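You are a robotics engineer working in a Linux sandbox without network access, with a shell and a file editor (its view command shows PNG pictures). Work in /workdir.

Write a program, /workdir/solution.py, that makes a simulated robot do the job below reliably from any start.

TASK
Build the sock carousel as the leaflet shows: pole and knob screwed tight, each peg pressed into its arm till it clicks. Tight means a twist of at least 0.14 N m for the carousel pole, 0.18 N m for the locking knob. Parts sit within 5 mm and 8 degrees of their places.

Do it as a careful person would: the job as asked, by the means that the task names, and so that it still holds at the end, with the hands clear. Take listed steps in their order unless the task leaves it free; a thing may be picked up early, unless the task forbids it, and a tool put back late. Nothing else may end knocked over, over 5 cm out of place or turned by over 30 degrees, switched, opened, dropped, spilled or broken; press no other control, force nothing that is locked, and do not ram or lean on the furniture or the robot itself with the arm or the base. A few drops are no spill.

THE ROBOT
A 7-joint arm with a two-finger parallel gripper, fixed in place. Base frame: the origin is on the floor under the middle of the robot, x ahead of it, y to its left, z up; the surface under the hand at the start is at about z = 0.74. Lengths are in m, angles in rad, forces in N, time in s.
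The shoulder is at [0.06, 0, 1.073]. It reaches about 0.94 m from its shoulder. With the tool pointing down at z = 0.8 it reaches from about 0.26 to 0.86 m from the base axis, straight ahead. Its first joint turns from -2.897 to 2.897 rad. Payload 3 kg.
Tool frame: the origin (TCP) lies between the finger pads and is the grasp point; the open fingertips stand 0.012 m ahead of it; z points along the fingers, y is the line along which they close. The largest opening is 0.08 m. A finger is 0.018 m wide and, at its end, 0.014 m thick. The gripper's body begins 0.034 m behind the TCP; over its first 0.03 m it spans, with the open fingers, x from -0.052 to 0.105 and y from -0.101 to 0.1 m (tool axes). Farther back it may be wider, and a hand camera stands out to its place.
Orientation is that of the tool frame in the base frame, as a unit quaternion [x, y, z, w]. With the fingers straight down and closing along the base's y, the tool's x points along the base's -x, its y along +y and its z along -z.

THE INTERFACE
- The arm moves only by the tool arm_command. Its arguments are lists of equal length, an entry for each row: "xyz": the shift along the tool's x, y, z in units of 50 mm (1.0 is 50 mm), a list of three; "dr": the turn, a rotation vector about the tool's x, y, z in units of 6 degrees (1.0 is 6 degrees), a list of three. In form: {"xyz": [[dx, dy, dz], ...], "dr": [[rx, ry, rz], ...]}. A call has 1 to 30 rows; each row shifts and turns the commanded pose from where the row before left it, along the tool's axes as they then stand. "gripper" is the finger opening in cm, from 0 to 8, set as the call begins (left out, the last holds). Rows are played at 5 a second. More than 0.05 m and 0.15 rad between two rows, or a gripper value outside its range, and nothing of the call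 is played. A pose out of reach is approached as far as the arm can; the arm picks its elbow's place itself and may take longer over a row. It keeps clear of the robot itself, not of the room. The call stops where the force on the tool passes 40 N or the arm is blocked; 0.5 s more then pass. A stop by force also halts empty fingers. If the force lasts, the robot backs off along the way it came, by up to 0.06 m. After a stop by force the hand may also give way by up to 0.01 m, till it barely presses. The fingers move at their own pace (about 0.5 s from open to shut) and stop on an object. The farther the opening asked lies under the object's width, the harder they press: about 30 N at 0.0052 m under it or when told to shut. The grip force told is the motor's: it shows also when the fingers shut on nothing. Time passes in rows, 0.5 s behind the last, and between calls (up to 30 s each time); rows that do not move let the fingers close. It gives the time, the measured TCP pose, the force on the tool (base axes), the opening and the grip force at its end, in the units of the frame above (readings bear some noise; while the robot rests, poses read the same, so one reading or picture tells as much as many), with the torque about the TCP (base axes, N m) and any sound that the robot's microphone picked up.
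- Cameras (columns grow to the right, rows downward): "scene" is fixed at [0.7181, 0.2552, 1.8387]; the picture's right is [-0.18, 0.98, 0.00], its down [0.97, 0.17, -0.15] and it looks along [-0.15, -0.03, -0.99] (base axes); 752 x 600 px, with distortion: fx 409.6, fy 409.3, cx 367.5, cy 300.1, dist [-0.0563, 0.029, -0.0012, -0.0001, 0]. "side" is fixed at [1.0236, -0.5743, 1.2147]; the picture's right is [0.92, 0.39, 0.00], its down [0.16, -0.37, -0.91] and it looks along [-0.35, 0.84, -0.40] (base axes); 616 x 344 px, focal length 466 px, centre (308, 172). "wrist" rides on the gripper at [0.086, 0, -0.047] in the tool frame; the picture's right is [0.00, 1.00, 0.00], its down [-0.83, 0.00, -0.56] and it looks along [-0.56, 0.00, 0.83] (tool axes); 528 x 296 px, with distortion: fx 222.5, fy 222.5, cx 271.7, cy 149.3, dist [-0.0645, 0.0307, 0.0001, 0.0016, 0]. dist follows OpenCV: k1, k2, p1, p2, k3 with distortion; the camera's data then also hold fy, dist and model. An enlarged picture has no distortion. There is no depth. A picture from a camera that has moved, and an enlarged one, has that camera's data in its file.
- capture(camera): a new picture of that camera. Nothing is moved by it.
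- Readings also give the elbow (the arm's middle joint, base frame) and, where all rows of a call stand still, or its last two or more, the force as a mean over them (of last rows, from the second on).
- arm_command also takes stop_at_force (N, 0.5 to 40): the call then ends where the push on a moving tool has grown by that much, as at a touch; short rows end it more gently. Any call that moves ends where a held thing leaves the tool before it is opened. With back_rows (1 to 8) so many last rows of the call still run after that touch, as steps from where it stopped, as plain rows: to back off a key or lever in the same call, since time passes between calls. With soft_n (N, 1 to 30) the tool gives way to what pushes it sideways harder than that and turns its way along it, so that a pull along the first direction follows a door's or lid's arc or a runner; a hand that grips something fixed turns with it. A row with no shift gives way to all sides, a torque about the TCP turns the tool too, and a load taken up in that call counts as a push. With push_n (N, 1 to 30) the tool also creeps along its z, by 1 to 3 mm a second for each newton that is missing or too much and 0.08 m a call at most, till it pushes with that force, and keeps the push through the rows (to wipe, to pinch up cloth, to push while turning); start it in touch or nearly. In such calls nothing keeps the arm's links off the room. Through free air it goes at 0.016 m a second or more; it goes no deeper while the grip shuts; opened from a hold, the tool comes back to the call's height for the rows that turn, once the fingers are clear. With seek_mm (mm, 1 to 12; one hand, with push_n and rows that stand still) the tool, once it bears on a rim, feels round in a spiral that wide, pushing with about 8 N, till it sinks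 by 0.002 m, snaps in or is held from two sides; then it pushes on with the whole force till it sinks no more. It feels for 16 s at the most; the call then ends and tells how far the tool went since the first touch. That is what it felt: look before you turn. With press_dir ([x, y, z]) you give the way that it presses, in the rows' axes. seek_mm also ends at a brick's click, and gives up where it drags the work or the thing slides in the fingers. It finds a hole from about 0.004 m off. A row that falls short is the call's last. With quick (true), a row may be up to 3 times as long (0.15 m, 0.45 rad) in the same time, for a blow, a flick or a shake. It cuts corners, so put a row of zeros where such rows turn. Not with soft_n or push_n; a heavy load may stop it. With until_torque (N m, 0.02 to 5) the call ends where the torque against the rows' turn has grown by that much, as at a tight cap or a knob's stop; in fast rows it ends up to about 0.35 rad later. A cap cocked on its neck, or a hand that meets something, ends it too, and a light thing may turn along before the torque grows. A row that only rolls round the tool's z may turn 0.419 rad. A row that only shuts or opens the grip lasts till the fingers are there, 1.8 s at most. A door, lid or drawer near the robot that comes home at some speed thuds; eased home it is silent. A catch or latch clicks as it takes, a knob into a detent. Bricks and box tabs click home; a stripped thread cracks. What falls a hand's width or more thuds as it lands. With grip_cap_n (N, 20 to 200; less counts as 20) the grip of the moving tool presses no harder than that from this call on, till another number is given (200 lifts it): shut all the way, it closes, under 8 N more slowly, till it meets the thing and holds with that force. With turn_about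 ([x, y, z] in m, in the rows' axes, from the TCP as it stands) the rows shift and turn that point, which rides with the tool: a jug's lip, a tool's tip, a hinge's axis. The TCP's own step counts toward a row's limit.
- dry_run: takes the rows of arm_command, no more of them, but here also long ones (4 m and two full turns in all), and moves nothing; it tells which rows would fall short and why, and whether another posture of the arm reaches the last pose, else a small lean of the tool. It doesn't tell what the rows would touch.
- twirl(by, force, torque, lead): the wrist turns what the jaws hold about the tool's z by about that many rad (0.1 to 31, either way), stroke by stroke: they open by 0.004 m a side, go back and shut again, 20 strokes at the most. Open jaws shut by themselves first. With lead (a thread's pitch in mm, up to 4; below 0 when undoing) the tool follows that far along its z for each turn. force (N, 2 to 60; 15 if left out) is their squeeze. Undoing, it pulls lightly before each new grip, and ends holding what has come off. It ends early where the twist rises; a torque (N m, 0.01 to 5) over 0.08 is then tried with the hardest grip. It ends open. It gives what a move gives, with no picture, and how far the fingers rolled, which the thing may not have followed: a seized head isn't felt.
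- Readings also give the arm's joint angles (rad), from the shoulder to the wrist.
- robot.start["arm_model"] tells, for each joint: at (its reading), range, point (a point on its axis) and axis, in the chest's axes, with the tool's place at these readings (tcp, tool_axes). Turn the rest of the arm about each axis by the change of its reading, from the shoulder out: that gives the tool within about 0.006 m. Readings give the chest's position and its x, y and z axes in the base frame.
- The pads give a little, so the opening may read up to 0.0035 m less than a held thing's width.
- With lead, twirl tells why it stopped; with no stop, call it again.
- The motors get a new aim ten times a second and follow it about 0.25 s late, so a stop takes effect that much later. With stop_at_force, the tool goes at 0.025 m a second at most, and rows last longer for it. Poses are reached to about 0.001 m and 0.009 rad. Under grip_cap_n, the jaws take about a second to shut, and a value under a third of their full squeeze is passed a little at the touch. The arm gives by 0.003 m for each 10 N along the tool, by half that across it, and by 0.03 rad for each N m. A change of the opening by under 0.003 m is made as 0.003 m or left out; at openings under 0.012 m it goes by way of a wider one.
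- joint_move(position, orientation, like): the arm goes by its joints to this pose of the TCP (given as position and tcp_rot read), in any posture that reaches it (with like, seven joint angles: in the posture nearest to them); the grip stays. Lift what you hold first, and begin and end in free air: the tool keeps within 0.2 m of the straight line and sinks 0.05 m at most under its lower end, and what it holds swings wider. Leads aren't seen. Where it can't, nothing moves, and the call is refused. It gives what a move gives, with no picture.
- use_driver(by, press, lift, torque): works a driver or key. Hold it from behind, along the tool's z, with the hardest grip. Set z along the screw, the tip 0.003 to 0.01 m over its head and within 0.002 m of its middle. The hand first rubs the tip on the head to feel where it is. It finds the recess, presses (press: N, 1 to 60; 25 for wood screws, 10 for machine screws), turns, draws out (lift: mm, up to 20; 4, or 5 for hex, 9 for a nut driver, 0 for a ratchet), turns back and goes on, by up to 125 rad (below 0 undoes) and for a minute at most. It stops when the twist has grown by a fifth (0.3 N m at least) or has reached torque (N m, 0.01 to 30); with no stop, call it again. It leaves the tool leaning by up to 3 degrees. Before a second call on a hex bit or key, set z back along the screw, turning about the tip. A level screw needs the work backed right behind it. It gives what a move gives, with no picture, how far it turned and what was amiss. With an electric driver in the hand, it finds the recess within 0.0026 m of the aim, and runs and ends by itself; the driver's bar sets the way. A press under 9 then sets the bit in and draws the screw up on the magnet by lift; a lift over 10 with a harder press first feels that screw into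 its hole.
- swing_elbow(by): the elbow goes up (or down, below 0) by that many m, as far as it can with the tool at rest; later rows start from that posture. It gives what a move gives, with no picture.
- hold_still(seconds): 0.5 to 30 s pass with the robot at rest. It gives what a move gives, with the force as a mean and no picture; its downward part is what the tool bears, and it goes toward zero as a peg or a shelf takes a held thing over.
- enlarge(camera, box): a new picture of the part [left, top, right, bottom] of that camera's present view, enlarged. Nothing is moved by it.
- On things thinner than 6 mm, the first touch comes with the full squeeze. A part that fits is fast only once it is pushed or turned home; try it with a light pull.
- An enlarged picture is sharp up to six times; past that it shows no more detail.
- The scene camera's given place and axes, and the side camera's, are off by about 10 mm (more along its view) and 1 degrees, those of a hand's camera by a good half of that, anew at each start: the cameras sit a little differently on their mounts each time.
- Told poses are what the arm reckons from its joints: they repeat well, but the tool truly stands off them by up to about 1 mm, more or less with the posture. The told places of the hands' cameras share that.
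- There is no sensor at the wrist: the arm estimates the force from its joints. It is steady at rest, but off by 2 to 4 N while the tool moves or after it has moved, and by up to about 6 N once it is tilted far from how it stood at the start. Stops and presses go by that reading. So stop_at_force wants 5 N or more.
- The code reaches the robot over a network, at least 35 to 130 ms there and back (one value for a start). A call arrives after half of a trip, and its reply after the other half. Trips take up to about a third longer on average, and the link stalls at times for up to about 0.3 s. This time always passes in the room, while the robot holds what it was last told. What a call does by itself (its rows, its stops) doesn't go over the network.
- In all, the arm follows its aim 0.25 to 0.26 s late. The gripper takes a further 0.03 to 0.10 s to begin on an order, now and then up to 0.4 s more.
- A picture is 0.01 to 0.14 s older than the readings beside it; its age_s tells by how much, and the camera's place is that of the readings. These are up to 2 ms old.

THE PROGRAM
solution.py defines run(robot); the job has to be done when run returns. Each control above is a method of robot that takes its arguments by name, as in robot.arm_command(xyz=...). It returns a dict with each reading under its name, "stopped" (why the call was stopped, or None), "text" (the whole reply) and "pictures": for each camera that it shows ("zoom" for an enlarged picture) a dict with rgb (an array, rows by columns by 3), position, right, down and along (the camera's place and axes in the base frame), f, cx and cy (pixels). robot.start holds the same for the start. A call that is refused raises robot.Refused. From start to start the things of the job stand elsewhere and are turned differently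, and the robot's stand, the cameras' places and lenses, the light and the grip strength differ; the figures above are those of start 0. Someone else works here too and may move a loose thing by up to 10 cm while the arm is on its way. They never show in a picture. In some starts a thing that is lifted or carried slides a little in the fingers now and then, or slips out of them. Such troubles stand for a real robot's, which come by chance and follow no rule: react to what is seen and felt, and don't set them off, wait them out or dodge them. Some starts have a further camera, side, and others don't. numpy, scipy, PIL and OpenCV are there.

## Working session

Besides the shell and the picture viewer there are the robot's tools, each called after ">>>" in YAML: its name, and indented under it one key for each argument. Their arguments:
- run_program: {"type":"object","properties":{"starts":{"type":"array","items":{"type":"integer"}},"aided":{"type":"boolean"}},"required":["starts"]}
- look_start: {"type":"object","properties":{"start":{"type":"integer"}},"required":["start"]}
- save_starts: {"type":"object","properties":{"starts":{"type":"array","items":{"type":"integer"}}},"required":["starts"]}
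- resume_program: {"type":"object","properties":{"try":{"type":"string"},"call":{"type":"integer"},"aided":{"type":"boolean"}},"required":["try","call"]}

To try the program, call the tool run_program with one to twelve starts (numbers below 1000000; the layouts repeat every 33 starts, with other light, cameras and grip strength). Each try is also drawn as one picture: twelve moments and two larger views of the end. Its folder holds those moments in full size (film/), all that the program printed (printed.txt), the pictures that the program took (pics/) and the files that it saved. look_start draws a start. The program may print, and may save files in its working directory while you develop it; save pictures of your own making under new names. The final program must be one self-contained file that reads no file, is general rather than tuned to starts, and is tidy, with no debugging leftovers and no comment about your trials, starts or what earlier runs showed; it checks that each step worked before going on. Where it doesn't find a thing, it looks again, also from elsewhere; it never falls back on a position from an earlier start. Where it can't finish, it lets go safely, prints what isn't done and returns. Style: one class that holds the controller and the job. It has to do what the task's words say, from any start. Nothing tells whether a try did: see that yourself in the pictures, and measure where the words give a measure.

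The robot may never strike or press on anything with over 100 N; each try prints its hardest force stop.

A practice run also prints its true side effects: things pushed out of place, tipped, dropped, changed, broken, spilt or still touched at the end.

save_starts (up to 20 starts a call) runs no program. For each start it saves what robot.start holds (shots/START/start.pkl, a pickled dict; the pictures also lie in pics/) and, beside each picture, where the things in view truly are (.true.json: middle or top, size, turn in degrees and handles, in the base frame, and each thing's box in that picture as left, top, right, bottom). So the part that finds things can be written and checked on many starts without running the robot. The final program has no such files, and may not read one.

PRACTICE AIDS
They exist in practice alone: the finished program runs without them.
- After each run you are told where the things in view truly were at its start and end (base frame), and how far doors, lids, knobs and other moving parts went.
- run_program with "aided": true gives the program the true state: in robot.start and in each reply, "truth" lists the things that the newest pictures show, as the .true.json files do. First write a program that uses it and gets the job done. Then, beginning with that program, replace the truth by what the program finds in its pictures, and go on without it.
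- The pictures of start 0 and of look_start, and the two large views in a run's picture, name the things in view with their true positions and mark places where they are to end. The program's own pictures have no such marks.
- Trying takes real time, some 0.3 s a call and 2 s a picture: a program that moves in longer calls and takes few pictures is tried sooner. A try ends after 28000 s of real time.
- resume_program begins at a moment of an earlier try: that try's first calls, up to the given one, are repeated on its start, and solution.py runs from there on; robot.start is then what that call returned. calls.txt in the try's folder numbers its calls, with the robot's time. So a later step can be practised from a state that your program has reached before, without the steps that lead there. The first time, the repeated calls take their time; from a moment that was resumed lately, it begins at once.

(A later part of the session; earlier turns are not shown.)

```bash
cd /workdir && cat src/50_robot.py src/55_see.py
```

```text
# ---------------------------------------------------------------- the job

FIXTURES = ('peg tray', 'arm tray', 'leaflet', 'foot')
PART_COUNTS = {'pole': 1, 'hub': 1, 'arm': 5, 'knob': 1, 'peg': 5}
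SEARCH_ORDER = ('hub', 'knob', 'peg', 'arm', 'pole')
THREAD_PITCH, THREAD_TURNS = 1.25, {'pole': 4, 'knob': 6}
LEAST_GAP = 0.5 * MM
HUB_YAW = 44 * DEG  # from straight away from the robot to a slot
# How each part goes on: onto what, where it is let go in that thing's axes, how far it goes in before that,
# the point of it that goes in first, and in how many turns about its axis it may stand.
JOINS = {kind: Record(base=base, seat=np.array(seat) * MM, depth=depth * MM, nose=np.array(nose) * MM, spins=spins)
         for kind, base, seat, depth, nose, spins in (
             ('pole', 'foot', (0, 0, 35), 7, (0, 0, 0), 24), ('hub', 'pole', (0, 0, 121.3), 50.7, (0, 0, 0), 5),
             ('arm', 'hub', (0, 0, 5), 22, (20, 0, 0), 1), ('knob', 'hub', (0, 0, 33.5), 17.2, (0, 0, 0), 24),
             ('peg', 'arm', (RING_RADIUS / MM, 0, -22), 32, (0, 0, 0), 24))}


class CarouselBuilder:
    """Drives the robot through the leaflet's steps. A step that goes wrong raises RuntimeError and is tried again."""

    def __init__(self, robot):
        self.robot = robot
        self.things = []
        self.sockets = []
        self.held = None
        self.clicks = 0
        self.searches = 0
        self.last_seen = None
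        self.camera_error = np.eye(4)
        self.note(robot.start)
        self.aim = self.tool
        self.wide = make_view(robot.start['pictures']['wrist'])
        self.mount = inverse(self.tool) @ self.wide.told

    # ------------------------------------------------------------ what is known

    def note(self, reply):
        self.reply = reply
        self.tool = pose(reply['position'], Rotation.from_quat(reply['tcp_rot']).as_matrix())
        self.joints = np.array(reply['joint angles'])
        self.clicks += any('snap' in line or 'click' in line for line in reply['text'].splitlines() if 'heard' in line)
        if self.held:
            self.held.pose = self.tool @ self.held.in_hand
        return reply

    def known(self, kind, attached=None):
        return [thing for thing in self.things if thing.kind == kind and attached in (None, thing.attached)]

    def others(self, *things):
        return [other for other in self.things if not any(other is thing for thing in things)]

    def carousel(self):
        return [thing for thing in self.things if thing.attached]

    def forget(self, thing):
        self.things = self.others(thing)
        self.last_seen = self.middle(thing)

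    @staticmethod
    def middle(thing):
        return apply(thing.pose, SHAPES[thing.kind].cloud.mean(0))

    def ground(self, points):
        """The height of the table, a tray's floor or the foot under points; infinite out of the workspace."""
        distance = np.linalg.norm(points[:, :2], axis=1)
        height = np.where((distance > 0.22) & (distance < 1.25), TABLE, np.inf)
        for tray in self.known('arm tray') + self.known('peg tray'):
            inside = np.abs(apply(inverse(tray.pose), points)[:, :2]) < SHAPES[tray.kind].corners.max(0)[:2]
            height[inside.all(1)] = TRAY_FLOOR
        for foot in self.known('foot'):
            distance = np.linalg.norm(points[:, :2] - foot.pose[:2, 3], axis=1)
            height = np.where(distance < 0.08, TABLE + np.interp(distance, (0.02, 0.08), (0.02, 0.012)), height)
        return height

    def obstacles(self, things=None, around=None):
        """The things' surface points as a search tree; given a point, only those that matter near it."""
        points = np.vstack([np.zeros((1, 3))] + [apply(thing.pose, SHAPES[thing.kind].cloud)
                                                 for thing in (self.things if things is None else things) if thing is not self.held])
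        if around is not None:
            points = points[(np.linalg.norm(points - around, axis=1) < 0.28) | (points[:, 2] > TABLE + 0.1) | (points[:, 2] == 0)]
        return cKDTree(points)

    @staticmethod
    def room(tool, opening, obstacles, joints=None, cap=5 * MM):
        """The least gap, up to cap, between the hand (and, given the joints, the arm) and the obstacles."""
        gap = hand_distance((obstacles.data - tool[:3, 3]) @ tool[:3, :3], opening, cap)
        if joints is not None:
            frames = link_frames(joints)
            balls = np.linspace(frames[3][0], frames[5][0], 5)
            gap = min(gap, obstacles.query(balls)[0].min() - 0.09, balls[:, 2].min() - TABLE - 0.1)
        return gap

    def load(self):
        """Points of the held part in the tool's axes."""
        return apply(self.held.in_hand, SHAPES[self.held.kind].cloud[::8]) if self.held else np.zeros((1, 3))

    def leeway(self, tool, obstacles, joints):
        """The least gap, up to 3 cm, between the robot with its load and the obstacles."""
        return min(self.room(tool, self.reply['opening'], obstacles, joints, 0.03), obstacles.query(apply(tool, self.load()))[0].min())

    def above_ground(self, tools, points):
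        """For each tool pose, the height over the ground of the lowest of the points that ride with it."""
        placed = points @ tools[:, :3, :3].transpose(0, 2, 1) + tools[:, None, :3, 3]
        ground = np.minimum(self.ground(placed.reshape(-1, 3)), TABLE + 0.02).reshape(placed.shape[:2])
        return (placed[..., 2] - ground).min(1)

    # ------------------------------------------------------------ moving

    def command(self, shifts=((0, 0, 0),), turns=((0, 0, 0),), **options):
        reply = self.robot.arm_command(xyz=(np.array(shifts) / 0.05).tolist(), dr=(np.array(turns) / (6 * DEG)).tolist(), **options)
        self.note(reply)
        if reply['stopped'] or 'push_n' in options:
            self.aim = self.tool
        if self.held and reply['opening'] < 2.5 * MM:
            lost, self.held = self.held, None
            self.forget(lost)
            raise RuntimeError(f'the {lost.kind} is not in the fingers')
        return reply

    def follow(self, path, step=0.045, swing=0.14, **options):
        """Plays straight moves through the poses. Returns whether the last was reached without a stop."""
        shifts, turns, start = [], [], self.aim
        for goal in path:
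            shift, spin = goal[:3, 3] - start[:3, 3], turn_between(start, goal)
            count = int(max(np.linalg.norm(shift) / step, np.linalg.norm(spin) / swing)) + 1
            shifts += [shift @ start[:3, :3] @ turn(spin * k / count) / count for k in range(count)]
            turns += [spin / count] * count
            start = goal
        self.aim = start
        for k in range(0, len(shifts), 30):
            if self.command(shifts[k:k + 30], turns[k:k + 30], **options)['stopped']:
                return False
        if np.linalg.norm(self.tool[:3, 3] - start[:3, 3]) > 8 * MM or np.linalg.norm(turn_between(self.tool, start)) > 3 * DEG:
            self.aim = self.tool
            return False
        return True

    def move(self, *path, **options):
        if not self.follow(path, **options):
            raise RuntimeError('the hand was stopped on its way')

    def trim(self):
        """In free air, corrects the aim by half its gap to the measured pose; the other half is taken for friction."""
        self.aim = nudged(self.aim, 0.5 * np.append(apply(inverse(self.aim), self.tool[:3, 3]), turn_between(self.aim, self.tool)))

    def settle(self, goal, tolerance=0.35 * MM):
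        """Moves to goal through free air and takes out what the arm's friction leaves of the way."""
        for _ in range(4):
            self.move(goal)
            self.trim()
            if np.linalg.norm(goal[:2, 3] - self.tool[:2, 3]) < tolerance:
                break

    def grip(self, opening):
        if abs(min(opening, 0.08) - self.reply['opening']) > MM:
            self.command(gripper=100 * min(opening, 0.08))

    def route(self, goal, height):
        """A way to goal that crosses over at no less than height, as tool poses with their postures."""
        ends = [shifted(T, max(0, height - T[2, 3]) * Z) for T in (self.aim, goal)]
        (first, last), costs = best_postures(ends)
        if np.isinf(costs[1]):
            return None
        options = postures(ends[0][None], 200)[0]
        first = options[np.nanargmin(np.nan_to_num(((options - self.joints) ** 2).sum(1), nan=99))]
        if np.isnan(first).any():
            return None
        count = int(np.abs(last - first).max() / 0.06) + 2
        sweep = np.linspace(first, last, count)
        way = [(pose(p, R), q) for p, R, q in zip(*link_frames(sweep)[-1], sweep)]
        rises = [[(shifted(T, lift * Z), None) for lift in np.arange(0, height - T[2, 3], 0.02)] for T in (self.aim, goal)]
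        return rises[0] + way + rises[1][::-1] + [(goal, None)]

    def travel(self, goal):
        """Goes to goal by the lowest way that keeps the hand, the arm and what is held clear of everything."""
        self.raise_elbow()
        obstacles, riding, best = self.obstacles(), np.vstack([self.load(), hand_corners(self.reply['opening'])]), None
        for height in TABLE + np.array([0, 0.12, 0.18, 0.24, 0.3, 0.36, 0.44]):
            way = self.route(goal, height)
            if way is None:
                continue
            tools = np.array([T for T, _ in way])
            gaps = np.minimum([self.leeway(T, obstacles, q) for T, q in way], self.above_ground(tools, riding) / 1.5)
            across = np.array([q is not None for _, q in way])
            away = np.linalg.norm(tools[:, None, :3, 3] - tools[[0, -1], :3, 3], axis=2)
            wanted = np.minimum(np.where(across, 0.025, 0.004), (gaps[[0, -1]] - 1.5 * MM + 0.3 * away).min(1))
            lack = (wanted - gaps).max()
            if best is None or lack < best[0]:
                best = lack, tools, across
            if lack <= 0:
                break
        if best is None or best[0] > 15 * MM:
            raise RuntimeError('there is no free way for the hand')
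        _, tools, across = best
        crossing = tools[across]
        if self.follow([crossing[0], *self.thinned(crossing), goal]):
            return self.trim()
        if self.reply['stopped'] and 'force' in self.reply['stopped']:
            raise RuntimeError('the hand met something')
        self.follow([shifted(self.aim, max(0, TABLE + 0.4 - self.aim[2, 3]) * Z)])
        self.jump(shifted(goal, max(0, TABLE + 0.38 - goal[2, 3]) * Z))
        self.move(goal)

    @staticmethod
    def thinned(path):
        """As few of the poses as keep each step within about one row."""
        kept = [path[0]]
        for here, after in zip(path[1:-1], path[2:]):
            if np.linalg.norm(after[:3, 3] - kept[-1][:3, 3]) > 0.044 or np.linalg.norm(turn_between(kept[-1], after)) > 0.135:
                kept.append(here)
        return kept[1:] + [path[-1]]

    def jump(self, goal):
        joints, cost = best_postures(goal)
        if np.isinf(cost[0]):
            raise RuntimeError('that pose is out of reach')
        self.note(self.robot.joint_move(position=goal[:3, 3].tolist(), like=joints[0].tolist(),
                                        orientation=Rotation.from_matrix(goal[:3, :3]).as_quat().tolist()))
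        self.aim = goal

    def raise_elbow(self):
        """Brings the elbow back up where turning the wrist has swung it out."""
        if abs(self.joints[2] - best_postures(self.aim)[0][0, 2]) > 0.7:
            self.note(self.robot.swing_elbow(by=0.3))
            self.aim = self.tool

    # ------------------------------------------------------------ seeing

    def look(self, target, half_width):
        """An enlarged picture from the wrist camera that shows about half_width to each side of target."""
        seen, size = apply(inverse(self.tool @ self.mount @ self.camera_error), target), self.wide.size
        half = np.clip(self.wide.f * half_width / max(seen[2], 0.01) * size / size[1], size / 12, size / 2)
        centre = np.clip(pixels(self.wide, seen), half, size - half)
        reply = self.robot.enlarge(camera='wrist', box=[int(edge) for edge in (*(centre - half), *(centre + half))])
        view = make_view(reply['pictures']['zoom'])
        view.fingers = self.fingers()
        return view

    def fingers(self):
        opening = self.reply['opening'] / MM
        return make_shape('black', finger_solids(opening, 1) + finger_solids(opening, -1), spacing=50)

    def camera(self, view):
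        return view.told @ self.camera_error

    def bodies(self, view, things):
        """The fingers and the things as shapes posed in the camera's axes."""
        into = inverse(self.camera(view))
        return [(view.fingers, inverse(self.mount @ self.camera_error))] + [(SHAPES[t.kind], into @ t.pose) for t in things]

    def view_from(self, target, distance, direction=-Z, like=None):
        """Takes the camera to where it sees target, past what is held, from about that distance and direction."""
        sight, tools, costs = self.mount[:3, :3] @ unit((0.4 if self.held else 0, -0.08, 1)), [], []
        like, weight = (self.aim, 0.08) if like is None else (like, 1.5)
        for azimuth, pitch, part in itertools.product(np.arange(0, 360, 20) * DEG, np.arange(-10, 65, 10) * DEG, (1, 0.85, 1.2)):
            axes = facing_down(azimuth, pitch)
            tools.append(pose(target - axes @ (part * distance * sight + self.mount[:3, 3]), axes))
            costs.append(3 * angle_between(axes @ sight, direction) ** 2 + 0.3 * (part != 1)
                         + weight * np.linalg.norm(turn_between(like, tools[-1])) ** 2)
        joints, strains = best_postures(tools, 48)
        costs, obstacles = 2 * strains + costs, self.obstacles()
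        costs[self.above_ground(np.array(tools), np.vstack([self.load(), hand_corners(0.08)])) < 0.04] = np.inf
        for k in np.argsort(costs)[:np.isfinite(costs).sum()]:
            if self.leeway(tools[k], obstacles, joints[k]) > 0.02:
                return self.travel(tools[k])
        raise RuntimeError('there is no place to look from')

    def in_sight(self, thing, tool):
        """Whether the camera would see enough of the thing, past the fingers and their load, from that tool pose."""
        view = Record(**{**vars(self.wide), 'told': tool @ self.mount, 'fingers': self.fingers()})
        bodies = self.bodies(view, [Record(kind=self.held.kind, pose=tool @ self.held.in_hand), *self.others(thing, self.held), thing])
        return len(expected_edges(*bodies[-1], view, bodies[:-1])[0]) > 25

    def fit(self, things, views, shift, tilt, spin, reach, frame=None):
        """The motion that lays things on their edges: about shift mm, and tilt and spin degrees in frame's axes.

        A peg's roll about its own axis shows in its outline but matters to nothing else, so it is left out.
        """
        frame = pose(self.middle(things[0])) if frame is None else frame
        pairs = list(itertools.product(things, views))
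        chains = [(inverse(self.camera(view)), inverse(frame) @ thing.pose) for thing, view in pairs]
        sightings = [(SHAPES[thing.kind], view, self.bodies(view, self.others(thing))) for thing, view in pairs]
        sigma = [*np.broadcast_to(shift, 3) * MM, *np.broadcast_to(tilt, 2) * DEG, spin * DEG]

        def rolled(roll, play):
            def place(x):
                moved, own = nudged(frame, x), pose(rotation=about_z(roll * DEG + x[6]))
                return [into @ moved @ rest @ own for into, rest in chains]
            return align(sightings, place, sigma + [play * DEG], reach * MM)

        rolls = [(roll, 20) for roll in (5, 50, 90, 130)] if things[0].kind == 'peg' else [(0, 0.01)]
        result = max(itertools.starmap(rolled, rolls), key=lambda option: option.match)
        result.motion = nudged(frame, result.values) @ inverse(frame)
        return result

    def fit_resting(self, thing, views, slack):
        """Refits a thing that stands or lies somewhere and is known to about slack mm."""
        lying = thing.pose[2, 2] < 0.9
        if thing.kind in FIXTURES:
            result = self.fit([thing], views, (slack, slack, 0.1), 0.01, 0.01 if thing.kind == 'foot' else 0.4 * slack, 2 * slack)
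        elif lying:
            result = self.fit([thing], views, (slack, slack, 3), 3 if thing.kind == 'pole' else 7, 2 * slack, 1.5 * slack)
        else:
            spin = {'hub': 25, 'arm': slack, 'peg': 30}.get(thing.kind, 0.01)
            result = self.fit([thing], views, (slack, slack, 0.4), 1, spin, 1.5 * slack)
        thing.pose = result.motion @ thing.pose
        if lying and thing.kind in ('pole', 'peg'):
            axis = thing.pose[:3, 2]
            thing.pose = pose(thing.pose[:3, 3], about_z(bearing(axis)) @ turn(angle_between(axis, Z) * Y))
        return result

    def support(self, view, thing, sign, depth):
        """Which share of a thing is in sight, and how much of that has its colour."""
        stance = STANCES[thing.kind][0]
        points = apply(inverse(self.camera(view)) @ thing.pose @ inverse(stance.rest), stance.inner)
        found, seen = probe(view, sign, depth, points)
        return seen.mean(), 1.0 if thing.kind == 'pole' else found[seen, 0].sum() / max(seen.sum(), 1)

    def observe(self, view, kinds=SEARCH_ORDER):
        """Refits the loose things of these kinds that the view shows, forgets those that are gone and adds new ones."""
        camera = self.camera(view)
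        scale = view.f * max(-camera[2, 2], 0.4) / (camera[2, 3] - TABLE)
        signs = {kind: evidence(view, kind, min(scale, 3000)) for kind in kinds}
        sought = [thing for thing in self.things if thing.kind in kinds and not thing.attached and thing is not self.held]
        depth = depth_map(view, self.bodies(view, self.others(*sought)))
        doubtful = []
        for thing in sought:
            trust = self.confirm(view, thing, signs[thing.kind], depth)
            if trust > 0.75:
                depth = self.covered(view, depth, thing)
            else:
                self.things = self.others(thing)
                doubtful.append((trust, thing))
        for kind in kinds:
            while len(self.known(kind)) < PART_COUNTS.get(kind, 1):
                alike = [other for other in kinds if other == kind or 'tray' in kind and 'tray' in other and not self.known(other)]
                thing = self.discover(view, alike, signs, depth)
                if not thing:
                    break
                thing.misses = next((old.misses for _, old in doubtful if old.kind == kind), [])
                self.things.append(thing)
                depth = self.covered(view, depth, thing)
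        for trust, thing in doubtful:
            rivals = self.known(thing.kind)
            if len(rivals) < PART_COUNTS.get(thing.kind, 1) and all(np.linalg.norm(self.middle(t) - self.middle(thing)) > 0.012 for t in rivals):
                if trust > 0.5:
                    self.things.append(thing)
                else:
                    self.forget(thing)

    def confirm(self, view, thing, sign, depth):
        """Refits a thing to a new view, and a lying one to its last view too where they agree. Returns the trust in it, 0 to 1."""
        if self.support(view, thing, sign, depth)[0] < 0.4:
            return 1.0
        before = thing.pose
        alone = self.fit_resting(thing, [view], 4)
        if alone.count < 15:
            thing.pose = before
            return 1.0
        single = thing.pose
        if single[2, 2] < 0.9 and self.fit_resting(thing, [thing.view, view], 2).matches[1] < alone.match - 0.1:
            thing.pose = single
        thing.view = view
        return min(alone.match, 0.3 + 2 * self.support(view, thing, sign, depth)[1])

    def covered(self, view, depth, thing):
        """The depth map with the thing's own pixels set so that they count for nothing else."""
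        own = depth_map(view, self.bodies(view, [thing])[1:])
        return np.where(own < np.minimum(depth + 0.02, 9), 0, depth)

    def discover(self, view, kinds, signs, depth):
        """The thing of one of these kinds that best explains what is left unexplained in the view, if any does."""
        camera, guesses, best = self.camera(view), [], None
        for kind in kinds:
            for stance in STANCES[kind]:
                guesses += [(score, kind, T) for score, T in spot(view, camera, signs[kind], depth, stance, self.ground)]
        if 'pole' in kinds:
            guesses += [(score, 'pole', T) for score, T in spot_standing_pole(view, camera, depth, self.ground)]
        for tray in self.known('peg tray') if 'peg' in kinds else ():
            for x in RACK_HOLES:
                peg = Record(kind='peg', pose=tray.pose @ pose(np.array([x, RACK_LINE, 7]) * MM))
                share, coloured = self.support(view, peg, signs['peg'], depth)
                guesses.append((coloured * (share > 0.15), 'peg', peg.pose))
        guesses.sort(key=lambda guess: -guess[0])
        if guesses and guesses[0][1] == 'peg tray':
            guesses[1] = *guesses[0][:2], guesses[0][2] @ pose(rotation=about_z(np.pi))
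        for score, kind, T in guesses[:5]:
            least_score, least_match, least_merit, least_share = PROOF[kind]
            if score < max(least_score, guesses[0][0] - 0.25):
                break
            thing = Record(kind=kind, pose=T, attached=False, view=view, misses=[])
            result = self.fit_resting(thing, [view], 8 if kind in FIXTURES else 3)
            share, coloured = self.support(view, thing, signs[kind], depth)
            thing.merit = score + result.match
            sound = result.match > least_match and thing.merit > least_merit and share > least_share and coloured > 0.45
            if sound and result.count > 8 and (best is None or thing.merit > best.merit):
                best = thing
        return best

    def survey(self):
        """Finds the trays, the foot and the leaflet, calibrates the camera and looks over the parts."""
        self.things, angle = [], bearing(self.tool[:3, 3])
        self.move(shifted(self.aim, max(0, TABLE + 0.44 - self.aim[2, 3]) * Z))
        for offset in np.array([0, 0, 0, 20, -20, 55, -55]) * DEG:
            for thing in self.things + self.known('leaflet') + self.known('foot'):
                angle = bearing(thing.pose[:3, 3])
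            way = heading(np.clip(angle + offset, -85 * DEG, 85 * DEG))
            self.view_from(0.72 * way + TABLE * Z, 0.6, unit(0.6 * way - Z))
            self.observe(self.look(0.72 * way + TABLE * Z, 1), FIXTURES)
            if len(self.things) == len(FIXTURES):
                break
        if not all(self.known(kind) for kind in ('foot', 'peg tray', 'arm tray')):
            raise RuntimeError('the foot and the trays were not all found')
        foot = self.known('foot')[0]
        self.calibrate(foot)
        for thing in self.others(foot):
            self.fit_resting(thing, [thing.view], 6)
        for kind in ('arm tray', 'peg tray'):
            tray = self.known(kind)[0]
            self.view_from(tray.pose[:3, 3], 0.38)
            view = self.look(tray.pose[:3, 3], 0.22)
            self.fit_resting(tray, [view], 4)
            for leaflet in self.known('leaflet'):
                self.fit_resting(leaflet, [leaflet.view, view], 3)
            self.observe(view)
        self.add_to_carousel(foot)

    def calibrate(self, foot):
        """Finds how the wrist camera truly sits, from views of the foot with the hand turned and raised differently."""
        centre, views = foot.pose[:3, 3], []
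        for azimuth, height, aside in ((130, 0.19, 0.05), (130, 0.08, 0), (230, 0.08, 0), (230, 0.19, -0.05), (330, 0.19, 0), (330, 0.08, 0)):
            axes = facing_down(bearing(centre) + azimuth * DEG)
            self.travel(pose(centre + height * Z + aside * axes[:, 1], axes))
            views.append(self.look(centre + 0.025 * Z, 0.48 * height))
        self.camera_error, values = np.eye(4), None
        for count, reach in ((1, 0.025), (6, 0.008), (6, 0.002)):
            result = align([(SHAPES['foot'], view, self.bodies(view, [])) for view in views[:count]],
                           lambda x: [inverse(nudged(view.told, x)) @ pose(centre + (x[6], x[7], 0)) for view in views[:count]],
                           [0.005] * 3 + [0.008] * 3 + [0.01] * 2, reach, values)
            values = result.values
        if result.matches.min() < 0.6:
            raise RuntimeError('the views of the foot do not agree')
        self.camera_error = nudged(np.eye(4), values)
        foot.pose = pose(centre + (values[6], values[7], 0))

    def search(self, kind):
        """Looks from one place after another until a loose part of that kind is known."""
        pegs, arms, foot = (self.known(name)[0].pose for name in ('peg tray', 'arm tray', 'foot'))
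        places = [(pegs[:3, 3], unit(pegs[:3, :3] @ way)) for way in ((0, 1, -1.2), (0.6, -0.6, -1), (-0.6, -0.6, -1))]
        places += [(T[:3, 3], -Z) for T in (arms, foot, pegs)]
        places += [(foot[:3, 3] + 0.3 * heading(angle), -Z) for angle in np.arange(6) * np.pi / 3]
        for _ in range(len(places) + 1):
            if self.known(kind, False):
                return
            if self.last_seen is None:
                target, direction = places[self.searches % len(places)]
                self.searches += 1
            else:
                target, direction = np.append(self.last_seen[:2], TABLE), -Z
            self.grip(0.08)
            try:
                self.view_from(target, 0.36, direction)
                self.observe(self.look(target, 0.24))
            finally:
                self.last_seen = None
        if not self.known(kind, False):
            raise RuntimeError(f'no {kind} is to be seen')
```

```bash
cd /workdir && cat src/60_plan.py
```

```text
    # ------------------------------------------------------------ planning

    def clearance(self, path, opening, obstacles, joints=None):
        """The hand's least gap along straight moves through the poses; the check ends at the first touch."""
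        gap = self.room(path[0], opening, obstacles, joints)
        for start, end in zip(path, path[1:]):
            way = end[:3, 3] - start[:3, 3]
            for part in np.linspace(0, 1, int(np.linalg.norm(way) / (8 * MM)) + 2)[1:]:
                if gap < LEAST_GAP:
                    return gap
                gap = min(gap, self.room(shifted(end, (part - 1) * way), opening, obstacles))
        return gap

    def easiest(self, paths, opening, obstacles, extra=0.0):
        """The cost and the index of the path (a list of tool poses) with the least strain and slant that is clear."""
        paths, best = np.array(paths), (np.inf, None)
        costs = awkwardness(paths[:, 0]) + extra
        costs[self.above_ground(paths[:, 0], hand_corners(opening)) < LEAST_GAP] = np.inf
        usable = np.flatnonzero(np.isfinite(costs))
        if not len(usable):
            return best
        joints, strains = best_postures(paths[usable], 64)
        joints, costs = joints.reshape(len(usable), -1, 7), costs[usable] + strains.reshape(len(usable), -1).max(1)
        costs[np.abs(np.diff(joints[..., 6], axis=1)).max(1, initial=0) > 1.5] = np.inf
        for k in np.argsort(costs):
            if costs[k] >= best[0]:
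                break
            gap = self.clearance(paths[usable[k]], opening, obstacles, joints[k, 0])
            if gap >= LEAST_GAP and costs[k] + tightness(gap) < best[0]:
                best = costs[k] + tightness(gap), usable[k]
        return best

    @staticmethod
    def seat(socket):
        """The pose in which a part is let go in the socket."""
        if socket.base is None:
            return socket.seat
        T = socket.base.pose @ socket.seat
        return pose(T[:3, 3], about_z(bearing(T[:3, 0])))

    def placing(self, in_hand, width, socket, obstacles):
        """The best way to bring a part that is held like that into the socket, or None."""
        seats = [self.seat(socket) @ pose(rotation=about_z(2 * np.pi * k / socket.spins)) for k in range(socket.spins)]
        drops = np.zeros(len(seats)) if socket.base else np.array([0, 3, 7]) * MM
        seats = seats if socket.base else [shifted(seats[0], drop * Z) for drop in drops]
        tools = np.array(seats) @ inverse(in_hand)
        paths = [[T, nudged(T, (0, 0, -RETREAT, 0, 0, 0)), T, shifted(T, (socket.depth + 15 * MM) * Z)] for T in tools]
        cost, k = self.easiest(paths, min(width + RELEASE, 0.08), obstacles, 200 * drops)
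        if k is None:
            return None
        if socket.base:
            nose = apply(inverse(self.mount) @ in_hand, JOINS[socket.kind].nose - [0 * Z, 10 * MM * Z])
            cost += 1.5 * np.any(np.abs(pixels(self.wide, nose) - self.wide.size / 2) > self.wide.size / 2 - 10)
        return Record(cost=cost + socket.cost, socket=socket, tool=tools[k], seat=seats[k])

    def grasps(self, thing, neighbours):
        """The grasps of a thing that keep off the ground, cheapest first, with what it takes to check them further."""
        grasps = make_grasps(thing.kind, thing.pose)
        tools, costs = grasps.tools, grasps.costs + awkwardness(grasps.tools) + 0.4 * len(thing.misses)
        costs += np.minimum(0.4, 5 * np.linalg.norm(tools[:, :2, 3] - self.aim[:2, 3], axis=1))
        costs += 0.06 * (3 - np.einsum('nij,ij->n', tools[:, :3, :3], self.aim[:3, :3]))
        for miss in thing.misses:
            costs += (np.einsum('nij,ij->n', tools[:, :3, :3], miss[:3, :3]) > 2.9) & (np.abs(tools - miss)[:, :3, 3].max(1) < 8 * MM)
        for width in np.unique(grasps.widths):
            some = np.flatnonzero((grasps.widths == width) & np.isfinite(costs))
            costs[some[self.above_ground(tools[some], hand_corners(width + 5 * MM)) < LEAST_GAP]] = np.inf
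        grasps.beside = self.obstacles(neighbours, thing.pose[:3, 3])
        others, top = grasps.beside.data, apply(thing.pose, SHAPES[thing.kind].corners)[:, 2].max()
        grasps.thing, grasps.costs, grasps.order = thing, costs, np.argsort(costs)[:np.isfinite(costs).sum()]
        grasps.around = self.obstacles([thing, *neighbours], thing.pose[:3, 3])
        grasps.overhead = cKDTree(np.vstack([others[others[:, 2] > top + 4 * MM], np.zeros(3)]))
        grasps.strains, grasps.ways = {}, {}
        return grasps

    def grasp_strain(self, grasps, k):
        """The arm's strain in a grasp; infinite if the hand has no room there, open or shut."""
        if k not in grasps.strains:
            tool, opening, grasps.strains[k] = grasps.tools[k], grasps.widths[k] + 5 * MM, np.inf
            if opening < 0.08 and self.room(tool, opening, grasps.around) >= LEAST_GAP:
                gap = self.room(tool, opening - 6 * MM, grasps.beside)
                (joints,), (cost,) = best_postures(tool, 64)
                if np.isfinite(cost) and min(gap, self.room(tool, opening, grasps.around, joints)) >= LEAST_GAP:
                    grasps.strains[k] = cost + tightness(gap)
        return grasps.strains[k]

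    def way_out(self, grasps, k):
        """The best clear path from a grasp up into the open, which also serves to get there; or None."""
        thing, tool, best = grasps.thing, grasps.tools[k], None
        ahead, exits = unit(np.cross(tool[:3, 1], Z)), [(0, [0.06 * Z])]
        if not (thing.kind == 'peg' and thing.pose[2, 2] > 0.9):
            exits += [(0.3, [-0.04 * tool[:3, 2], 0.04 * Z])] * int(-0.99 < tool[2, 2] < -0.5)
            exits += [(0.6 + abs(side), [rise * Z, side * ahead, 0.06 * Z])
                      for side in (0.025, -0.025, 0.05, -0.05, 0.08, -0.08) for rise in (0.003, 0.011)]
        load = apply(grasps.gripped[k], SHAPES[thing.kind].cloud[::4])
        for cost, steps in exits:
            if best and cost >= best.cost:
                break
            offsets = np.cumsum([np.zeros(3)] + steps, axis=0)
            swept = np.vstack([np.linspace(a, b, 12) for a, b in zip(offsets, offsets[1:])])
            path = [shifted(tool, offset) for offset in offsets]
            if grasps.overhead.query(load + swept[:, None], distance_upper_bound=4 * MM)[0].min() < 4 * MM:
                continue
            for spare, penalty in ((5, 0.7), (9, 0.25), (14, 0)):
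                opening = min(grasps.widths[k] + spare * MM, 0.08)
                gap = self.clearance(path, opening, grasps.around)
                if min(gap, self.above_ground(tool[None], hand_corners(opening))[0]) < LEAST_GAP:
                    break
                if (not best or cost + penalty + tightness(gap) < best.cost) and np.isfinite(best_postures(path, 64)[1]).all():
                    best = Record(cost=cost + penalty + tightness(gap), path=path, opening=opening)
        return best

    def best_plan(self, choices, sockets, placings, bound=12):
        """The cheapest of the things' grasps that leads to one of the sockets; placings keeps what was worked out."""
        best, least = None, min((socket.cost for socket in sockets), default=np.inf)
        for grasps in choices:
            obstacles = self.obstacles(self.others(grasps.thing))
            for k in grasps.order:
                if grasps.costs[k] + least >= bound:
                    break
                if grasps.rough[k] and sockets[0].base or grasps.costs[k] + self.grasp_strain(grasps, k) + least >= bound:
                    continue
                in_hand, cost = inverse(grasps.tools[k]) @ grasps.gripped[k], grasps.costs[k] + grasps.strains[k]
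                for socket in sockets:
                    held = np.append(20 * in_hand[:3, 2 if socket.spins > 5 else 0:3], 250 * in_hand[:3, 3])
                    key = id(socket), tuple(np.rint(held).astype(int))
                    if cost + socket.cost >= bound:
                        continue
                    if key not in placings:
                        placings[key] = self.placing(in_hand, grasps.widths[k], socket, obstacles)
                    if not placings[key] or cost + placings[key].cost >= bound:
                        continue
                    if k not in grasps.ways:
                        grasps.ways[k] = self.way_out(grasps, k)
                    way = grasps.ways[k]
                    if way and cost + placings[key].cost + way.cost < bound:
                        bound = cost + placings[key].cost + way.cost
                        best = Record(cost=bound, thing=grasps.thing, width=grasps.widths[k], rough=grasps.rough[k],
                                      in_hand=in_hand, opening=way.opening, path=way.path, socket=socket)
        return best

    def open_sockets(self, kind):
        """The sockets that wait for such a part, the farthest first."""
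        waiting = [socket for socket in self.sockets if socket.kind == kind]
        return sorted(waiting, key=lambda socket: -np.linalg.norm(apply(self.seat(socket), 0.05 * X)[:2]))

    def resting_places(self, thing, placings):
        """Free places to put a part down on, turned so that a new grasp takes it to the carousel."""
        fixed = [other for other in self.things if other.kind in ('foot', 'peg tray', 'arm tray')]
        outline = ConvexHull(np.vstack([apply(other.pose, SHAPES[other.kind].corners)[:, :2] for other in fixed]))
        spots = np.stack(np.meshgrid(*np.linspace(outline.min_bound, outline.max_bound, 60).T, [TABLE]), -1).reshape(-1, 3)
        spots[:, 2] = self.ground(spots)
        spots = spots[spots[:, 2] <= TRAY_FLOOR]
        neighbours, cloud, places = self.others(thing), SHAPES[thing.kind].cloud, []
        points = self.obstacles(neighbours).data
        taken, tall = cKDTree(points[::2, :2]), cKDTree(points[points[:, 2] > TABLE + 0.03, :2])
        worth = 0.4 * np.minimum(tall.query(spots[:, :2])[0], 0.15) - 0.02 * np.linalg.norm(spots - thing.pose[:3, 3], axis=1)
        worth -= 0.15 * np.abs(np.linalg.norm(spots[:, :2], axis=1) - 0.66)
        for yaw in np.arange(0, 360, 30) * DEG:
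            turned = pose(rotation=about_z(yaw)) @ STANCES[thing.kind][0].rest
            covers = spots[:, None, :2] + apply(turned, cloud[::len(cloud) // 40])[:, :2]
            space = np.minimum(taken.query(covers, distance_upper_bound=0.05)[0].min(1), 0.05)
            inside = (covers @ outline.equations[:, :2].T + outline.equations[:, 2]).max((1, 2)) < 0
            merit = np.where(inside & (space > 8 * MM), worth + space, -np.inf)
            part = Record(kind=thing.kind, pose=shifted(turned, spots[merit.argmax()]), misses=[])
            plan = merit.max() > -1 and self.best_plan([self.grasps(part, neighbours)], self.open_sockets(thing.kind), placings, 6)
            if plan:
                places.append(Record(kind=thing.kind, base=None, seat=shifted(part.pose, 1.5 * MM * Z), depth=0.03, spins=1, cost=plan.cost))
        return sorted(places, key=lambda place: place.cost)

    def plan(self, kind):
        """Chooses a part and a grasp: one that leads straight to a socket, or else to a place for a new grasp."""
        self.search(kind)
        loose, placings = self.known(kind, False), {}
        choices = [self.grasps(thing, self.others(thing)) for thing in loose]
        direct = None
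        for socket in self.open_sockets(kind):
            direct = self.best_plan(choices, [socket], placings, direct.cost if direct else 12) or direct
            if direct and (direct.cost < 3.2 or kind == 'peg' and direct.thing.pose[2, 2] > 0.9):
                return direct
        places = [place for place in self.resting_places(loose[0], placings) if not direct or place.cost < direct.cost - 1.5]
        plan = self.best_plan(choices, places, placings) or direct
        if not plan:  # lying pegs that are in the way can be shoved aside
            firm = [other for other in self.things if other.kind != 'peg' or other.pose[2, 2] > 0.9]
            plan = self.best_plan([self.grasps(thing, [other for other in firm if other is not thing]) for thing in loose], places, placings)
        if not plan:
            raise RuntimeError(f'no grasp reaches the {kind}')
        return plan
```

```bash
cd /workdir && cat src/70_job.py src/90_run.py
```

```text
    # ------------------------------------------------------------ handling parts

    def pick(self, kind):
        """Takes a part after a close look at it, and returns the socket that the grasp was chosen for."""
        view = None
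        for _ in range(6):
            plan = self.plan(kind)
            thing, start = plan.thing, plan.path[-1]
            near = np.linalg.norm(start[:3, 3] - self.aim[:3, 3]) < 0.025 and np.linalg.norm(turn_between(start, self.aim)) < 25 * DEG
            if near and thing.view is view:
                break
            self.grip(plan.opening)
            self.travel(start)
            view = self.look(self.middle(thing), 0.1 if kind in ('pole', 'arm') else 0.055)
            self.observe(view, [kind])
        thing.misses.append(plan.path[0])
        self.grip(plan.opening)
        self.settle(start, MM)
        if not self.follow(plan.path[-2::-1], step=0.01, stop_at_force=9) and np.linalg.norm(self.tool[:3, 3] - plan.path[0][:3, 3]) > 3 * MM:
            self.follow(plan.path[1:])
            raise RuntimeError(f'the fingers met something on their way to the {kind}')
        self.grip(0)
        exact = not plan.rough and plan.width > 11.5 * MM
        if not (plan.width - 3.5 * MM if exact else 4 * MM) < self.reply['opening'] < plan.width + (1.2 if exact else 4) * MM:
            self.grip(plan.opening)
            self.follow(plan.path[1:])
            raise RuntimeError(f'the fingers did not close on the {kind}')
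        thing.in_hand = inverse(self.tool) @ plan.path[0] @ plan.in_hand
        thing.in_hand[1, 3] = plan.in_hand[1, 3]
        thing.gripped, thing.setbacks = thing.in_hand, 0
        thing.width, self.held = self.reply['opening'] if plan.rough else plan.width, thing
        self.move(*plan.path[1:], step=0.01, stop_at_force=15)
        return plan.socket

    def fit_held(self, view):
        """Measures how the held part sits in the fingers: as it was gripped, or else having slid."""
        thing, frame = self.held, self.tool @ pose(rotation=turn(90 * DEG * X))
        views = [view] + ([self.look(self.tool[:3, 3], 0.06)] if thing.kind == 'pole' else [])
        for shift, pivot, reach in (((1.5, 1.2, 0.5), 3, 3), ((6, 6, 0.7), 12, 12)):
            thing.pose = self.tool @ thing.gripped
            result = self.fit([thing], views, shift, (1, 1.5), pivot, reach, frame)
            if result.match > 0.6:
                thing.pose = result.motion @ thing.pose
                thing.in_hand = inverse(self.tool) @ thing.pose
                return
        thing.setbacks += 1
        raise RuntimeError(f'the {thing.kind} is not seen in the fingers')

    def fit_base(self, base, view):
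        """Measures where the part of the carousel is that takes the next part."""
        for slack in (1.5, 5):
            if base.kind == 'arm':
                result, moved = self.fit([base], [view], slack, 1.5, 1, 2 * slack, base.pose @ pose(RING_RADIUS * X)), [base]
            else:
                spin = 2 * slack if base.kind == 'hub' else 0.01
                result, moved = self.fit([base], [view], (slack, slack, 0.3), 0.01, spin, 2 * slack, base.pose), self.carousel()
            if result.match > 0.5:
                for thing in moved:
                    thing.pose = result.motion @ thing.pose
                return
        self.locate_carousel()
        raise RuntimeError(f'the {base.kind} is not seen in its place')

    def seated_tool(self, placing):
        """The tool's pose that puts the held part, as it now sits in the fingers, into its socket."""
        thing, seat = self.held, self.seat(placing.socket)
        if placing.socket.spins > 1:
            axes = placing.tool[:3, :3] @ thing.in_hand[:3, :3]
            seat = pose(seat[:3, 3], least_turn(axes[:, 2], Z) @ axes)
        return seat @ inverse(thing.in_hand)

    def lower(self, goal, beyond):
        """Goes down to goal, and that far beyond, till the touch. Returns how high over goal it ends."""
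        self.follow([shifted(goal, -beyond * Z)], step=0.005, stop_at_force=7)
        return self.tool[2, 3] - goal[2, 3]

    def insert(self, placing):
        """Lines the held part up with its socket by sight and lets it in, feeling for the hole if need be."""
        thing, base = self.held, placing.socket.base
        join, beyond = JOINS[thing.kind], 0 if thing.kind == 'peg' else 3 * MM
        thing.setbacks, self.clicks = thing.setbacks + 1, 0
        if not self.in_sight(base, shifted(placing.tool, (join.depth + 15 * MM) * Z)):
            mouth = apply(placing.seat, join.nose + join.depth * Z)
            self.view_from(mouth, 0.17, like=placing.tool)
            self.fit_base(base, self.look(mouth, 0.07))
        self.travel(shifted(self.seated_tool(placing), (join.depth + 15 * MM) * Z))
        for gap, tolerance in ((8 * MM, 3 * MM), (3 * MM, 0.35 * MM)):
            view = self.look(apply(thing.pose, join.nose), 0.06)
            self.fit_held(view)
            if self.in_sight(base, self.tool):
                self.fit_base(base, view)
            goal = self.seated_tool(placing)
            self.settle(shifted(goal, (join.depth + gap) * Z), tolerance)
        if self.lower(goal, beyond) > 3.5 * MM:
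            down = (self.aim[:3, :3].T @ -Z).tolist()
            self.command([(0, 0, 0)] * 2, [(0, 0, 0)] * 2, push_n=6, seek_mm=3, press_dir=down)
            goal[:2, 3] = self.tool[:2, 3]
            if self.lower(goal, beyond) > 3.5 * MM:
                self.follow([shifted(goal, (join.depth + 15 * MM) * Z)], step=0.005)
                raise RuntimeError(f'the {thing.kind} does not go in')

    def release(self):
        thing, self.held = self.held, None
        self.grip(thing.width + RELEASE)
        self.follow([nudged(self.tool, (0, 0, -RETREAT, 0, 0, 0))], step=0.02)
        return thing

    def put_down(self, placing=None):
        """Lays the held part down, on any free place unless one is given."""
        placing = placing or self.first_placing(self.resting_places(self.held, {}))
        if not placing:
            raise RuntimeError(f'there is nowhere to put the {self.held.kind}')
        self.travel(shifted(placing.tool, placing.socket.depth * Z))
        self.lower(placing.tool, 0)
        self.release().misses = []

    def attach(self, kind):
        """Brings one part of that kind into its socket, by way of a new grasp if need be, and returns it."""
        for _ in range(4):
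            sockets = ([] if self.held else [self.pick(kind)]) + self.open_sockets(kind)
            placing = self.held.setbacks < 3 and self.first_placing(sockets)
            if placing and placing.socket.base:
                self.insert(placing)
                thing = self.release()
                self.check_seated(thing, placing.socket)
                self.sockets = [socket for socket in self.sockets if socket is not placing.socket]
                self.add_to_carousel(thing)
                return thing
            self.put_down(placing)
        raise RuntimeError(f'the {kind} could not be brought to the carousel')

    def first_placing(self, sockets):
        thing, obstacles = self.held, self.obstacles()
        return next(filter(None, (self.placing(thing.in_hand, thing.width, socket, obstacles) for socket in sockets)), None)

    def check_seated(self, thing, socket):
        """Looks whether the part that was let go has stayed in its socket."""
        seat = self.seat(socket)
        if thing.kind == 'arm':
            seat = seat @ pose(25 * MM * X, turn(3.5 * DEG * Y)) @ pose(-25 * MM * X)
        elif thing.kind == 'hub':
            seat = pose(seat[:3, 3], about_z(bearing(thing.pose[:3, 0])))
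        elif thing.kind == 'peg':
            seat = pose(seat[:3, 3] - 13.5 * MM * Z, thing.pose[:3, :3])
        else:
            seat = pose(seat[:3, 3])
        thing.pose = seat
        view = self.look(self.middle(thing), 0.07)
        result = self.fit([thing], [view], (1, 1, 6 if thing.kind == 'peg' else 1), 2 if thing.kind in ('arm', 'peg') else 0.3, 2, 6)
        if result.match < 0.45:
            self.forget(thing)
            raise RuntimeError(f'the {thing.kind} has not stayed in its place')
        thing.pose = result.motion @ thing.pose

    def add_to_carousel(self, base):
        """Counts the thing as part of the carousel and opens the sockets that it has."""
        base.attached = True
        for kind, join in JOINS.items():
            for k in range(5 if kind == 'arm' else 1) if join.base == base.kind else ():
                yaw = bearing(base.pose[:3, 3]) + HUB_YAW - bearing(base.pose[:3, 0]) if kind == 'hub' else k * 72 * DEG
                self.sockets.append(Record(kind=kind, base=base, seat=pose(join.seat, about_z(yaw)), depth=join.depth, spins=join.spins, cost=0))

    def locate_carousel(self):
        """Finds the carousel anew, for it may have been shifted or turned."""
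        foot = self.known('foot')[0]
        self.view_from(foot.pose[:3, 3] + 0.1 * Z, 0.36)
        view = self.look(foot.pose[:3, 3] + 0.1 * Z, 0.2)
        parts, best = self.carousel(), None
        poses, centre = [thing.pose for thing in parts], pose(foot.pose[:3, 3])
        for spin in np.arange(-30, 37, 12) * DEG if self.known('hub', True) else [0]:
            guess = centre @ pose(rotation=about_z(spin)) @ inverse(centre)
            for thing, T in zip(parts, poses):
                thing.pose = guess @ T
            result = self.fit([thing for thing in parts if thing.kind in ('foot', 'hub', 'arm')], [view], (6, 6, 0.3), 0.01, 4, 15, centre)
            if best is None or result.match > best[0]:
                best = result.match, result.motion @ guess
        for thing, T in zip(parts, poses):
            thing.pose = best[1] @ T if best[0] > 0.4 else T

    # ------------------------------------------------------------ fastening

    def reach_over(self, thing, height, opening, pitches=(0,), stroke=0.0):
        """Goes to near a point on the thing's axis, looks, and returns the tool's pose for that point."""
        point = thing.pose[:3, 3] + height * Z
        tools = [[pose(point, facing_down(azimuth - part * stroke, pitch * DEG)) for part in (0, 0.5, 1)]
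                 for azimuth in np.arange(0, 360, 15) * DEG for pitch in pitches]
        nearness = [0.03 * np.linalg.norm(turn_between(self.aim, path[0])) ** 2 for path in tools]
        k = self.easiest([[shifted(T, 0.02 * Z) for T in path] for path in tools], opening, self.obstacles(self.others(thing)), nearness)[1]
        if k is None:
            raise RuntimeError(f'the {thing.kind} is out of reach')
        self.grip(opening)
        self.travel(nudged(tools[k][0], (0, 0, -RETREAT, 0, 0, 0)))
        return tools[k][0][:3, :3]

    def measure(self, thing, height):
        """Refits a part of the carousel that is being screwed down. Returns how high it stands over the table."""
        view = self.look(thing.pose[:3, 3] + height * Z, 0.06)
        for slack in (2, 7):
            result = self.fit([thing], [view], (slack, slack, 2.5), 0.01, 0.01, 2 * slack)
            if result.match > 0.55:
                for part in self.carousel():
                    part.pose = shifted(part.pose, result.values[:3] * (1, 1, part is thing))
                return thing.pose[2, 3] - TABLE
        self.locate_carousel()
        raise RuntimeError(f'the {thing.kind} is not seen on the carousel')

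    def twirl(self, thing, height, opening, **options):
        """Spins a part down its thread from above. Returns whether the twist rose."""
        axes = self.reach_over(thing, height, opening, stroke=2.6)
        self.measure(thing, height)
        goal = pose(thing.pose[:3, 3] + height * Z, axes)
        self.settle(shifted(goal, 0.025 * Z), 2 * MM)
        if self.lower(goal, 0) > 3 * MM:
            raise RuntimeError(f'the fingers do not get round the {thing.kind}')
        self.settle(goal, 0.6 * MM)
        reply = self.note(self.robot.twirl(lead=THREAD_PITCH, **options))
        self.aim = self.tool
        thing.pose = shifted(thing.pose, (self.tool[2, 3] - goal[2, 3]) * Z)
        self.grip(opening)
        self.move(shifted(self.aim, RETREAT * Z))
        thing.turns -= abs(reply['fingers rolled']) / (2 * np.pi)
        return 'rose to the torque' in reply['text'] or 'too hard' in reply['text']

    def screw_pole(self, pole):
        """Spins the pole down by its spindle to just short of the thread's end, and tightens it by its wider collar."""
        for spare in (0, 0, 0.3, 0.6, 1.5):
            while pole.turns > 0.1:
                if self.twirl(pole, 0.152, 0.026, by=2 * np.pi * (pole.turns - 0.05), force=15):
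                    break
            if self.tighten_pole(pole):
                pole.pose[2, 3] = TABLE + 30 * MM
                return
            pole.turns = spare
        raise RuntimeError('the pole does not turn tight')

    def tighten_pole(self, pole, stroke=51 * DEG, step=3 * DEG):
        """One stroke about the pole with a slanted grip on its collar. Returns whether the twist rose well above the bare hand's."""
        axes = self.reach_over(pole, 0.119, 0.05, (50, 55), stroke + 4 * step)
        self.measure(pole, 0.119)
        centre = pole.pose[:3, 3] + 0.119 * Z
        self.move(nudged(pose(centre, axes), (0, 0, -2 * MM, 0, 0, 0)), step=0.01, stop_at_force=9)
        twists, tight = [], False
        for count in range(1, int(stroke / step) + 5):
            self.move(nudged(pose(centre, about_z(-count * step) @ axes), (0, 0, -2 * MM, 0, 0, 0)))
            twists.append(self.reply['wrist_torque'][2])
            if count == 4:
                self.grip(0)
            tight = count >= 8 and np.mean(twists[-4:]) > np.mean(twists[:4]) + 0.22
            if tight:
                break
        self.grip(0.05)
        self.move(nudged(self.aim, (0, 0, -RETREAT, 0, 0, 0)))
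        return tight

    def screw_knob(self, knob):
        """Spins the knob down until it turns no further at well over the twist that is asked for."""
        for _ in range(8):
            tight = self.twirl(knob, 0.019, 0.052, by=2 * np.pi * min(max(knob.turns + 0.08, 0.08 - knob.turns), 4.9), force=12, torque=0.3)
            if tight and knob.turns < 0.5:
                for arm in self.known('arm', True):
                    arm.pose = pose(arm.pose[:3, 3] * (1, 1, 0) + (TABLE + 156.8 * MM) * Z, about_z(bearing(arm.pose[:3, 0])) @ turn(1.5 * DEG * Y))
                self.locate_carousel()
                return
        raise RuntimeError('the knob does not turn tight')

    def press_peg(self, peg):
        """Presses the peg down with the shut fingertips till it clicks."""
        axes = self.reach_over(peg, 0.072, 0, (0, 15, -15, 30, -30))
        goal = pose(apply(peg.pose, 0.06 * Z) - 0.012 * axes[:, 2], axes)
        self.settle(shifted(goal, 0.01 * Z), MM)
        touch = self.lower(goal, 0.02) + goal[2, 3]
        for depth in [5 * MM] + 9 * [2 * MM]:
            self.command([-depth * axes[2]])
            self.aim = shifted(self.aim, -depth * Z)
            if self.clicks or self.reply['wrist_force'][2] > 28 or self.tool[2, 3] < touch - 12 * MM:
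                break
        self.move(shifted(goal, 0.03 * Z), step=0.008)
        if not self.clicks:
            raise RuntimeError('the peg does not click')

    # ------------------------------------------------------------ the whole job

    def persist(self, step, *arguments, tries=8):
        """Runs a step, and again after backing off where it goes wrong."""
        for remaining in reversed(range(tries)):
            try:
                return step(*arguments)
            except (RuntimeError, self.robot.Refused) as error:
                if not remaining:
                    raise RuntimeError(error)

    def build(self):
        fastenings = {'pole': self.screw_pole, 'knob': self.screw_knob, 'peg': self.press_peg}
        steps = [kind for kind, count in PART_COUNTS.items() for _ in range(count)]
        try:
            self.persist(self.survey, tries=3)
            while steps:
                part = self.persist(self.attach, steps[0])
                part.turns = THREAD_TURNS.get(part.kind)
                if part.kind in fastenings:
                    self.persist(fastenings[part.kind], part, tries=3)
                steps.pop(0)
            print('The carousel is built.')
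        except RuntimeError as error:
            print(f'The carousel is not finished, for {error}. Still to be fitted: {", ".join(steps)}.')
        self.withdraw()

    def withdraw(self):
        """Puts down what is still held and takes the hand clear."""
        try:
            if self.held:
                self.persist(self.put_down, tries=2)
        except RuntimeError:
            self.held = None
            self.lower(self.aim, self.aim[2, 3] - TABLE - 0.02)
            self.grip(0.08)
        self.follow([shifted(self.aim, 0.1 * Z)])


def run(robot):
    CarouselBuilder(robot).build()
```

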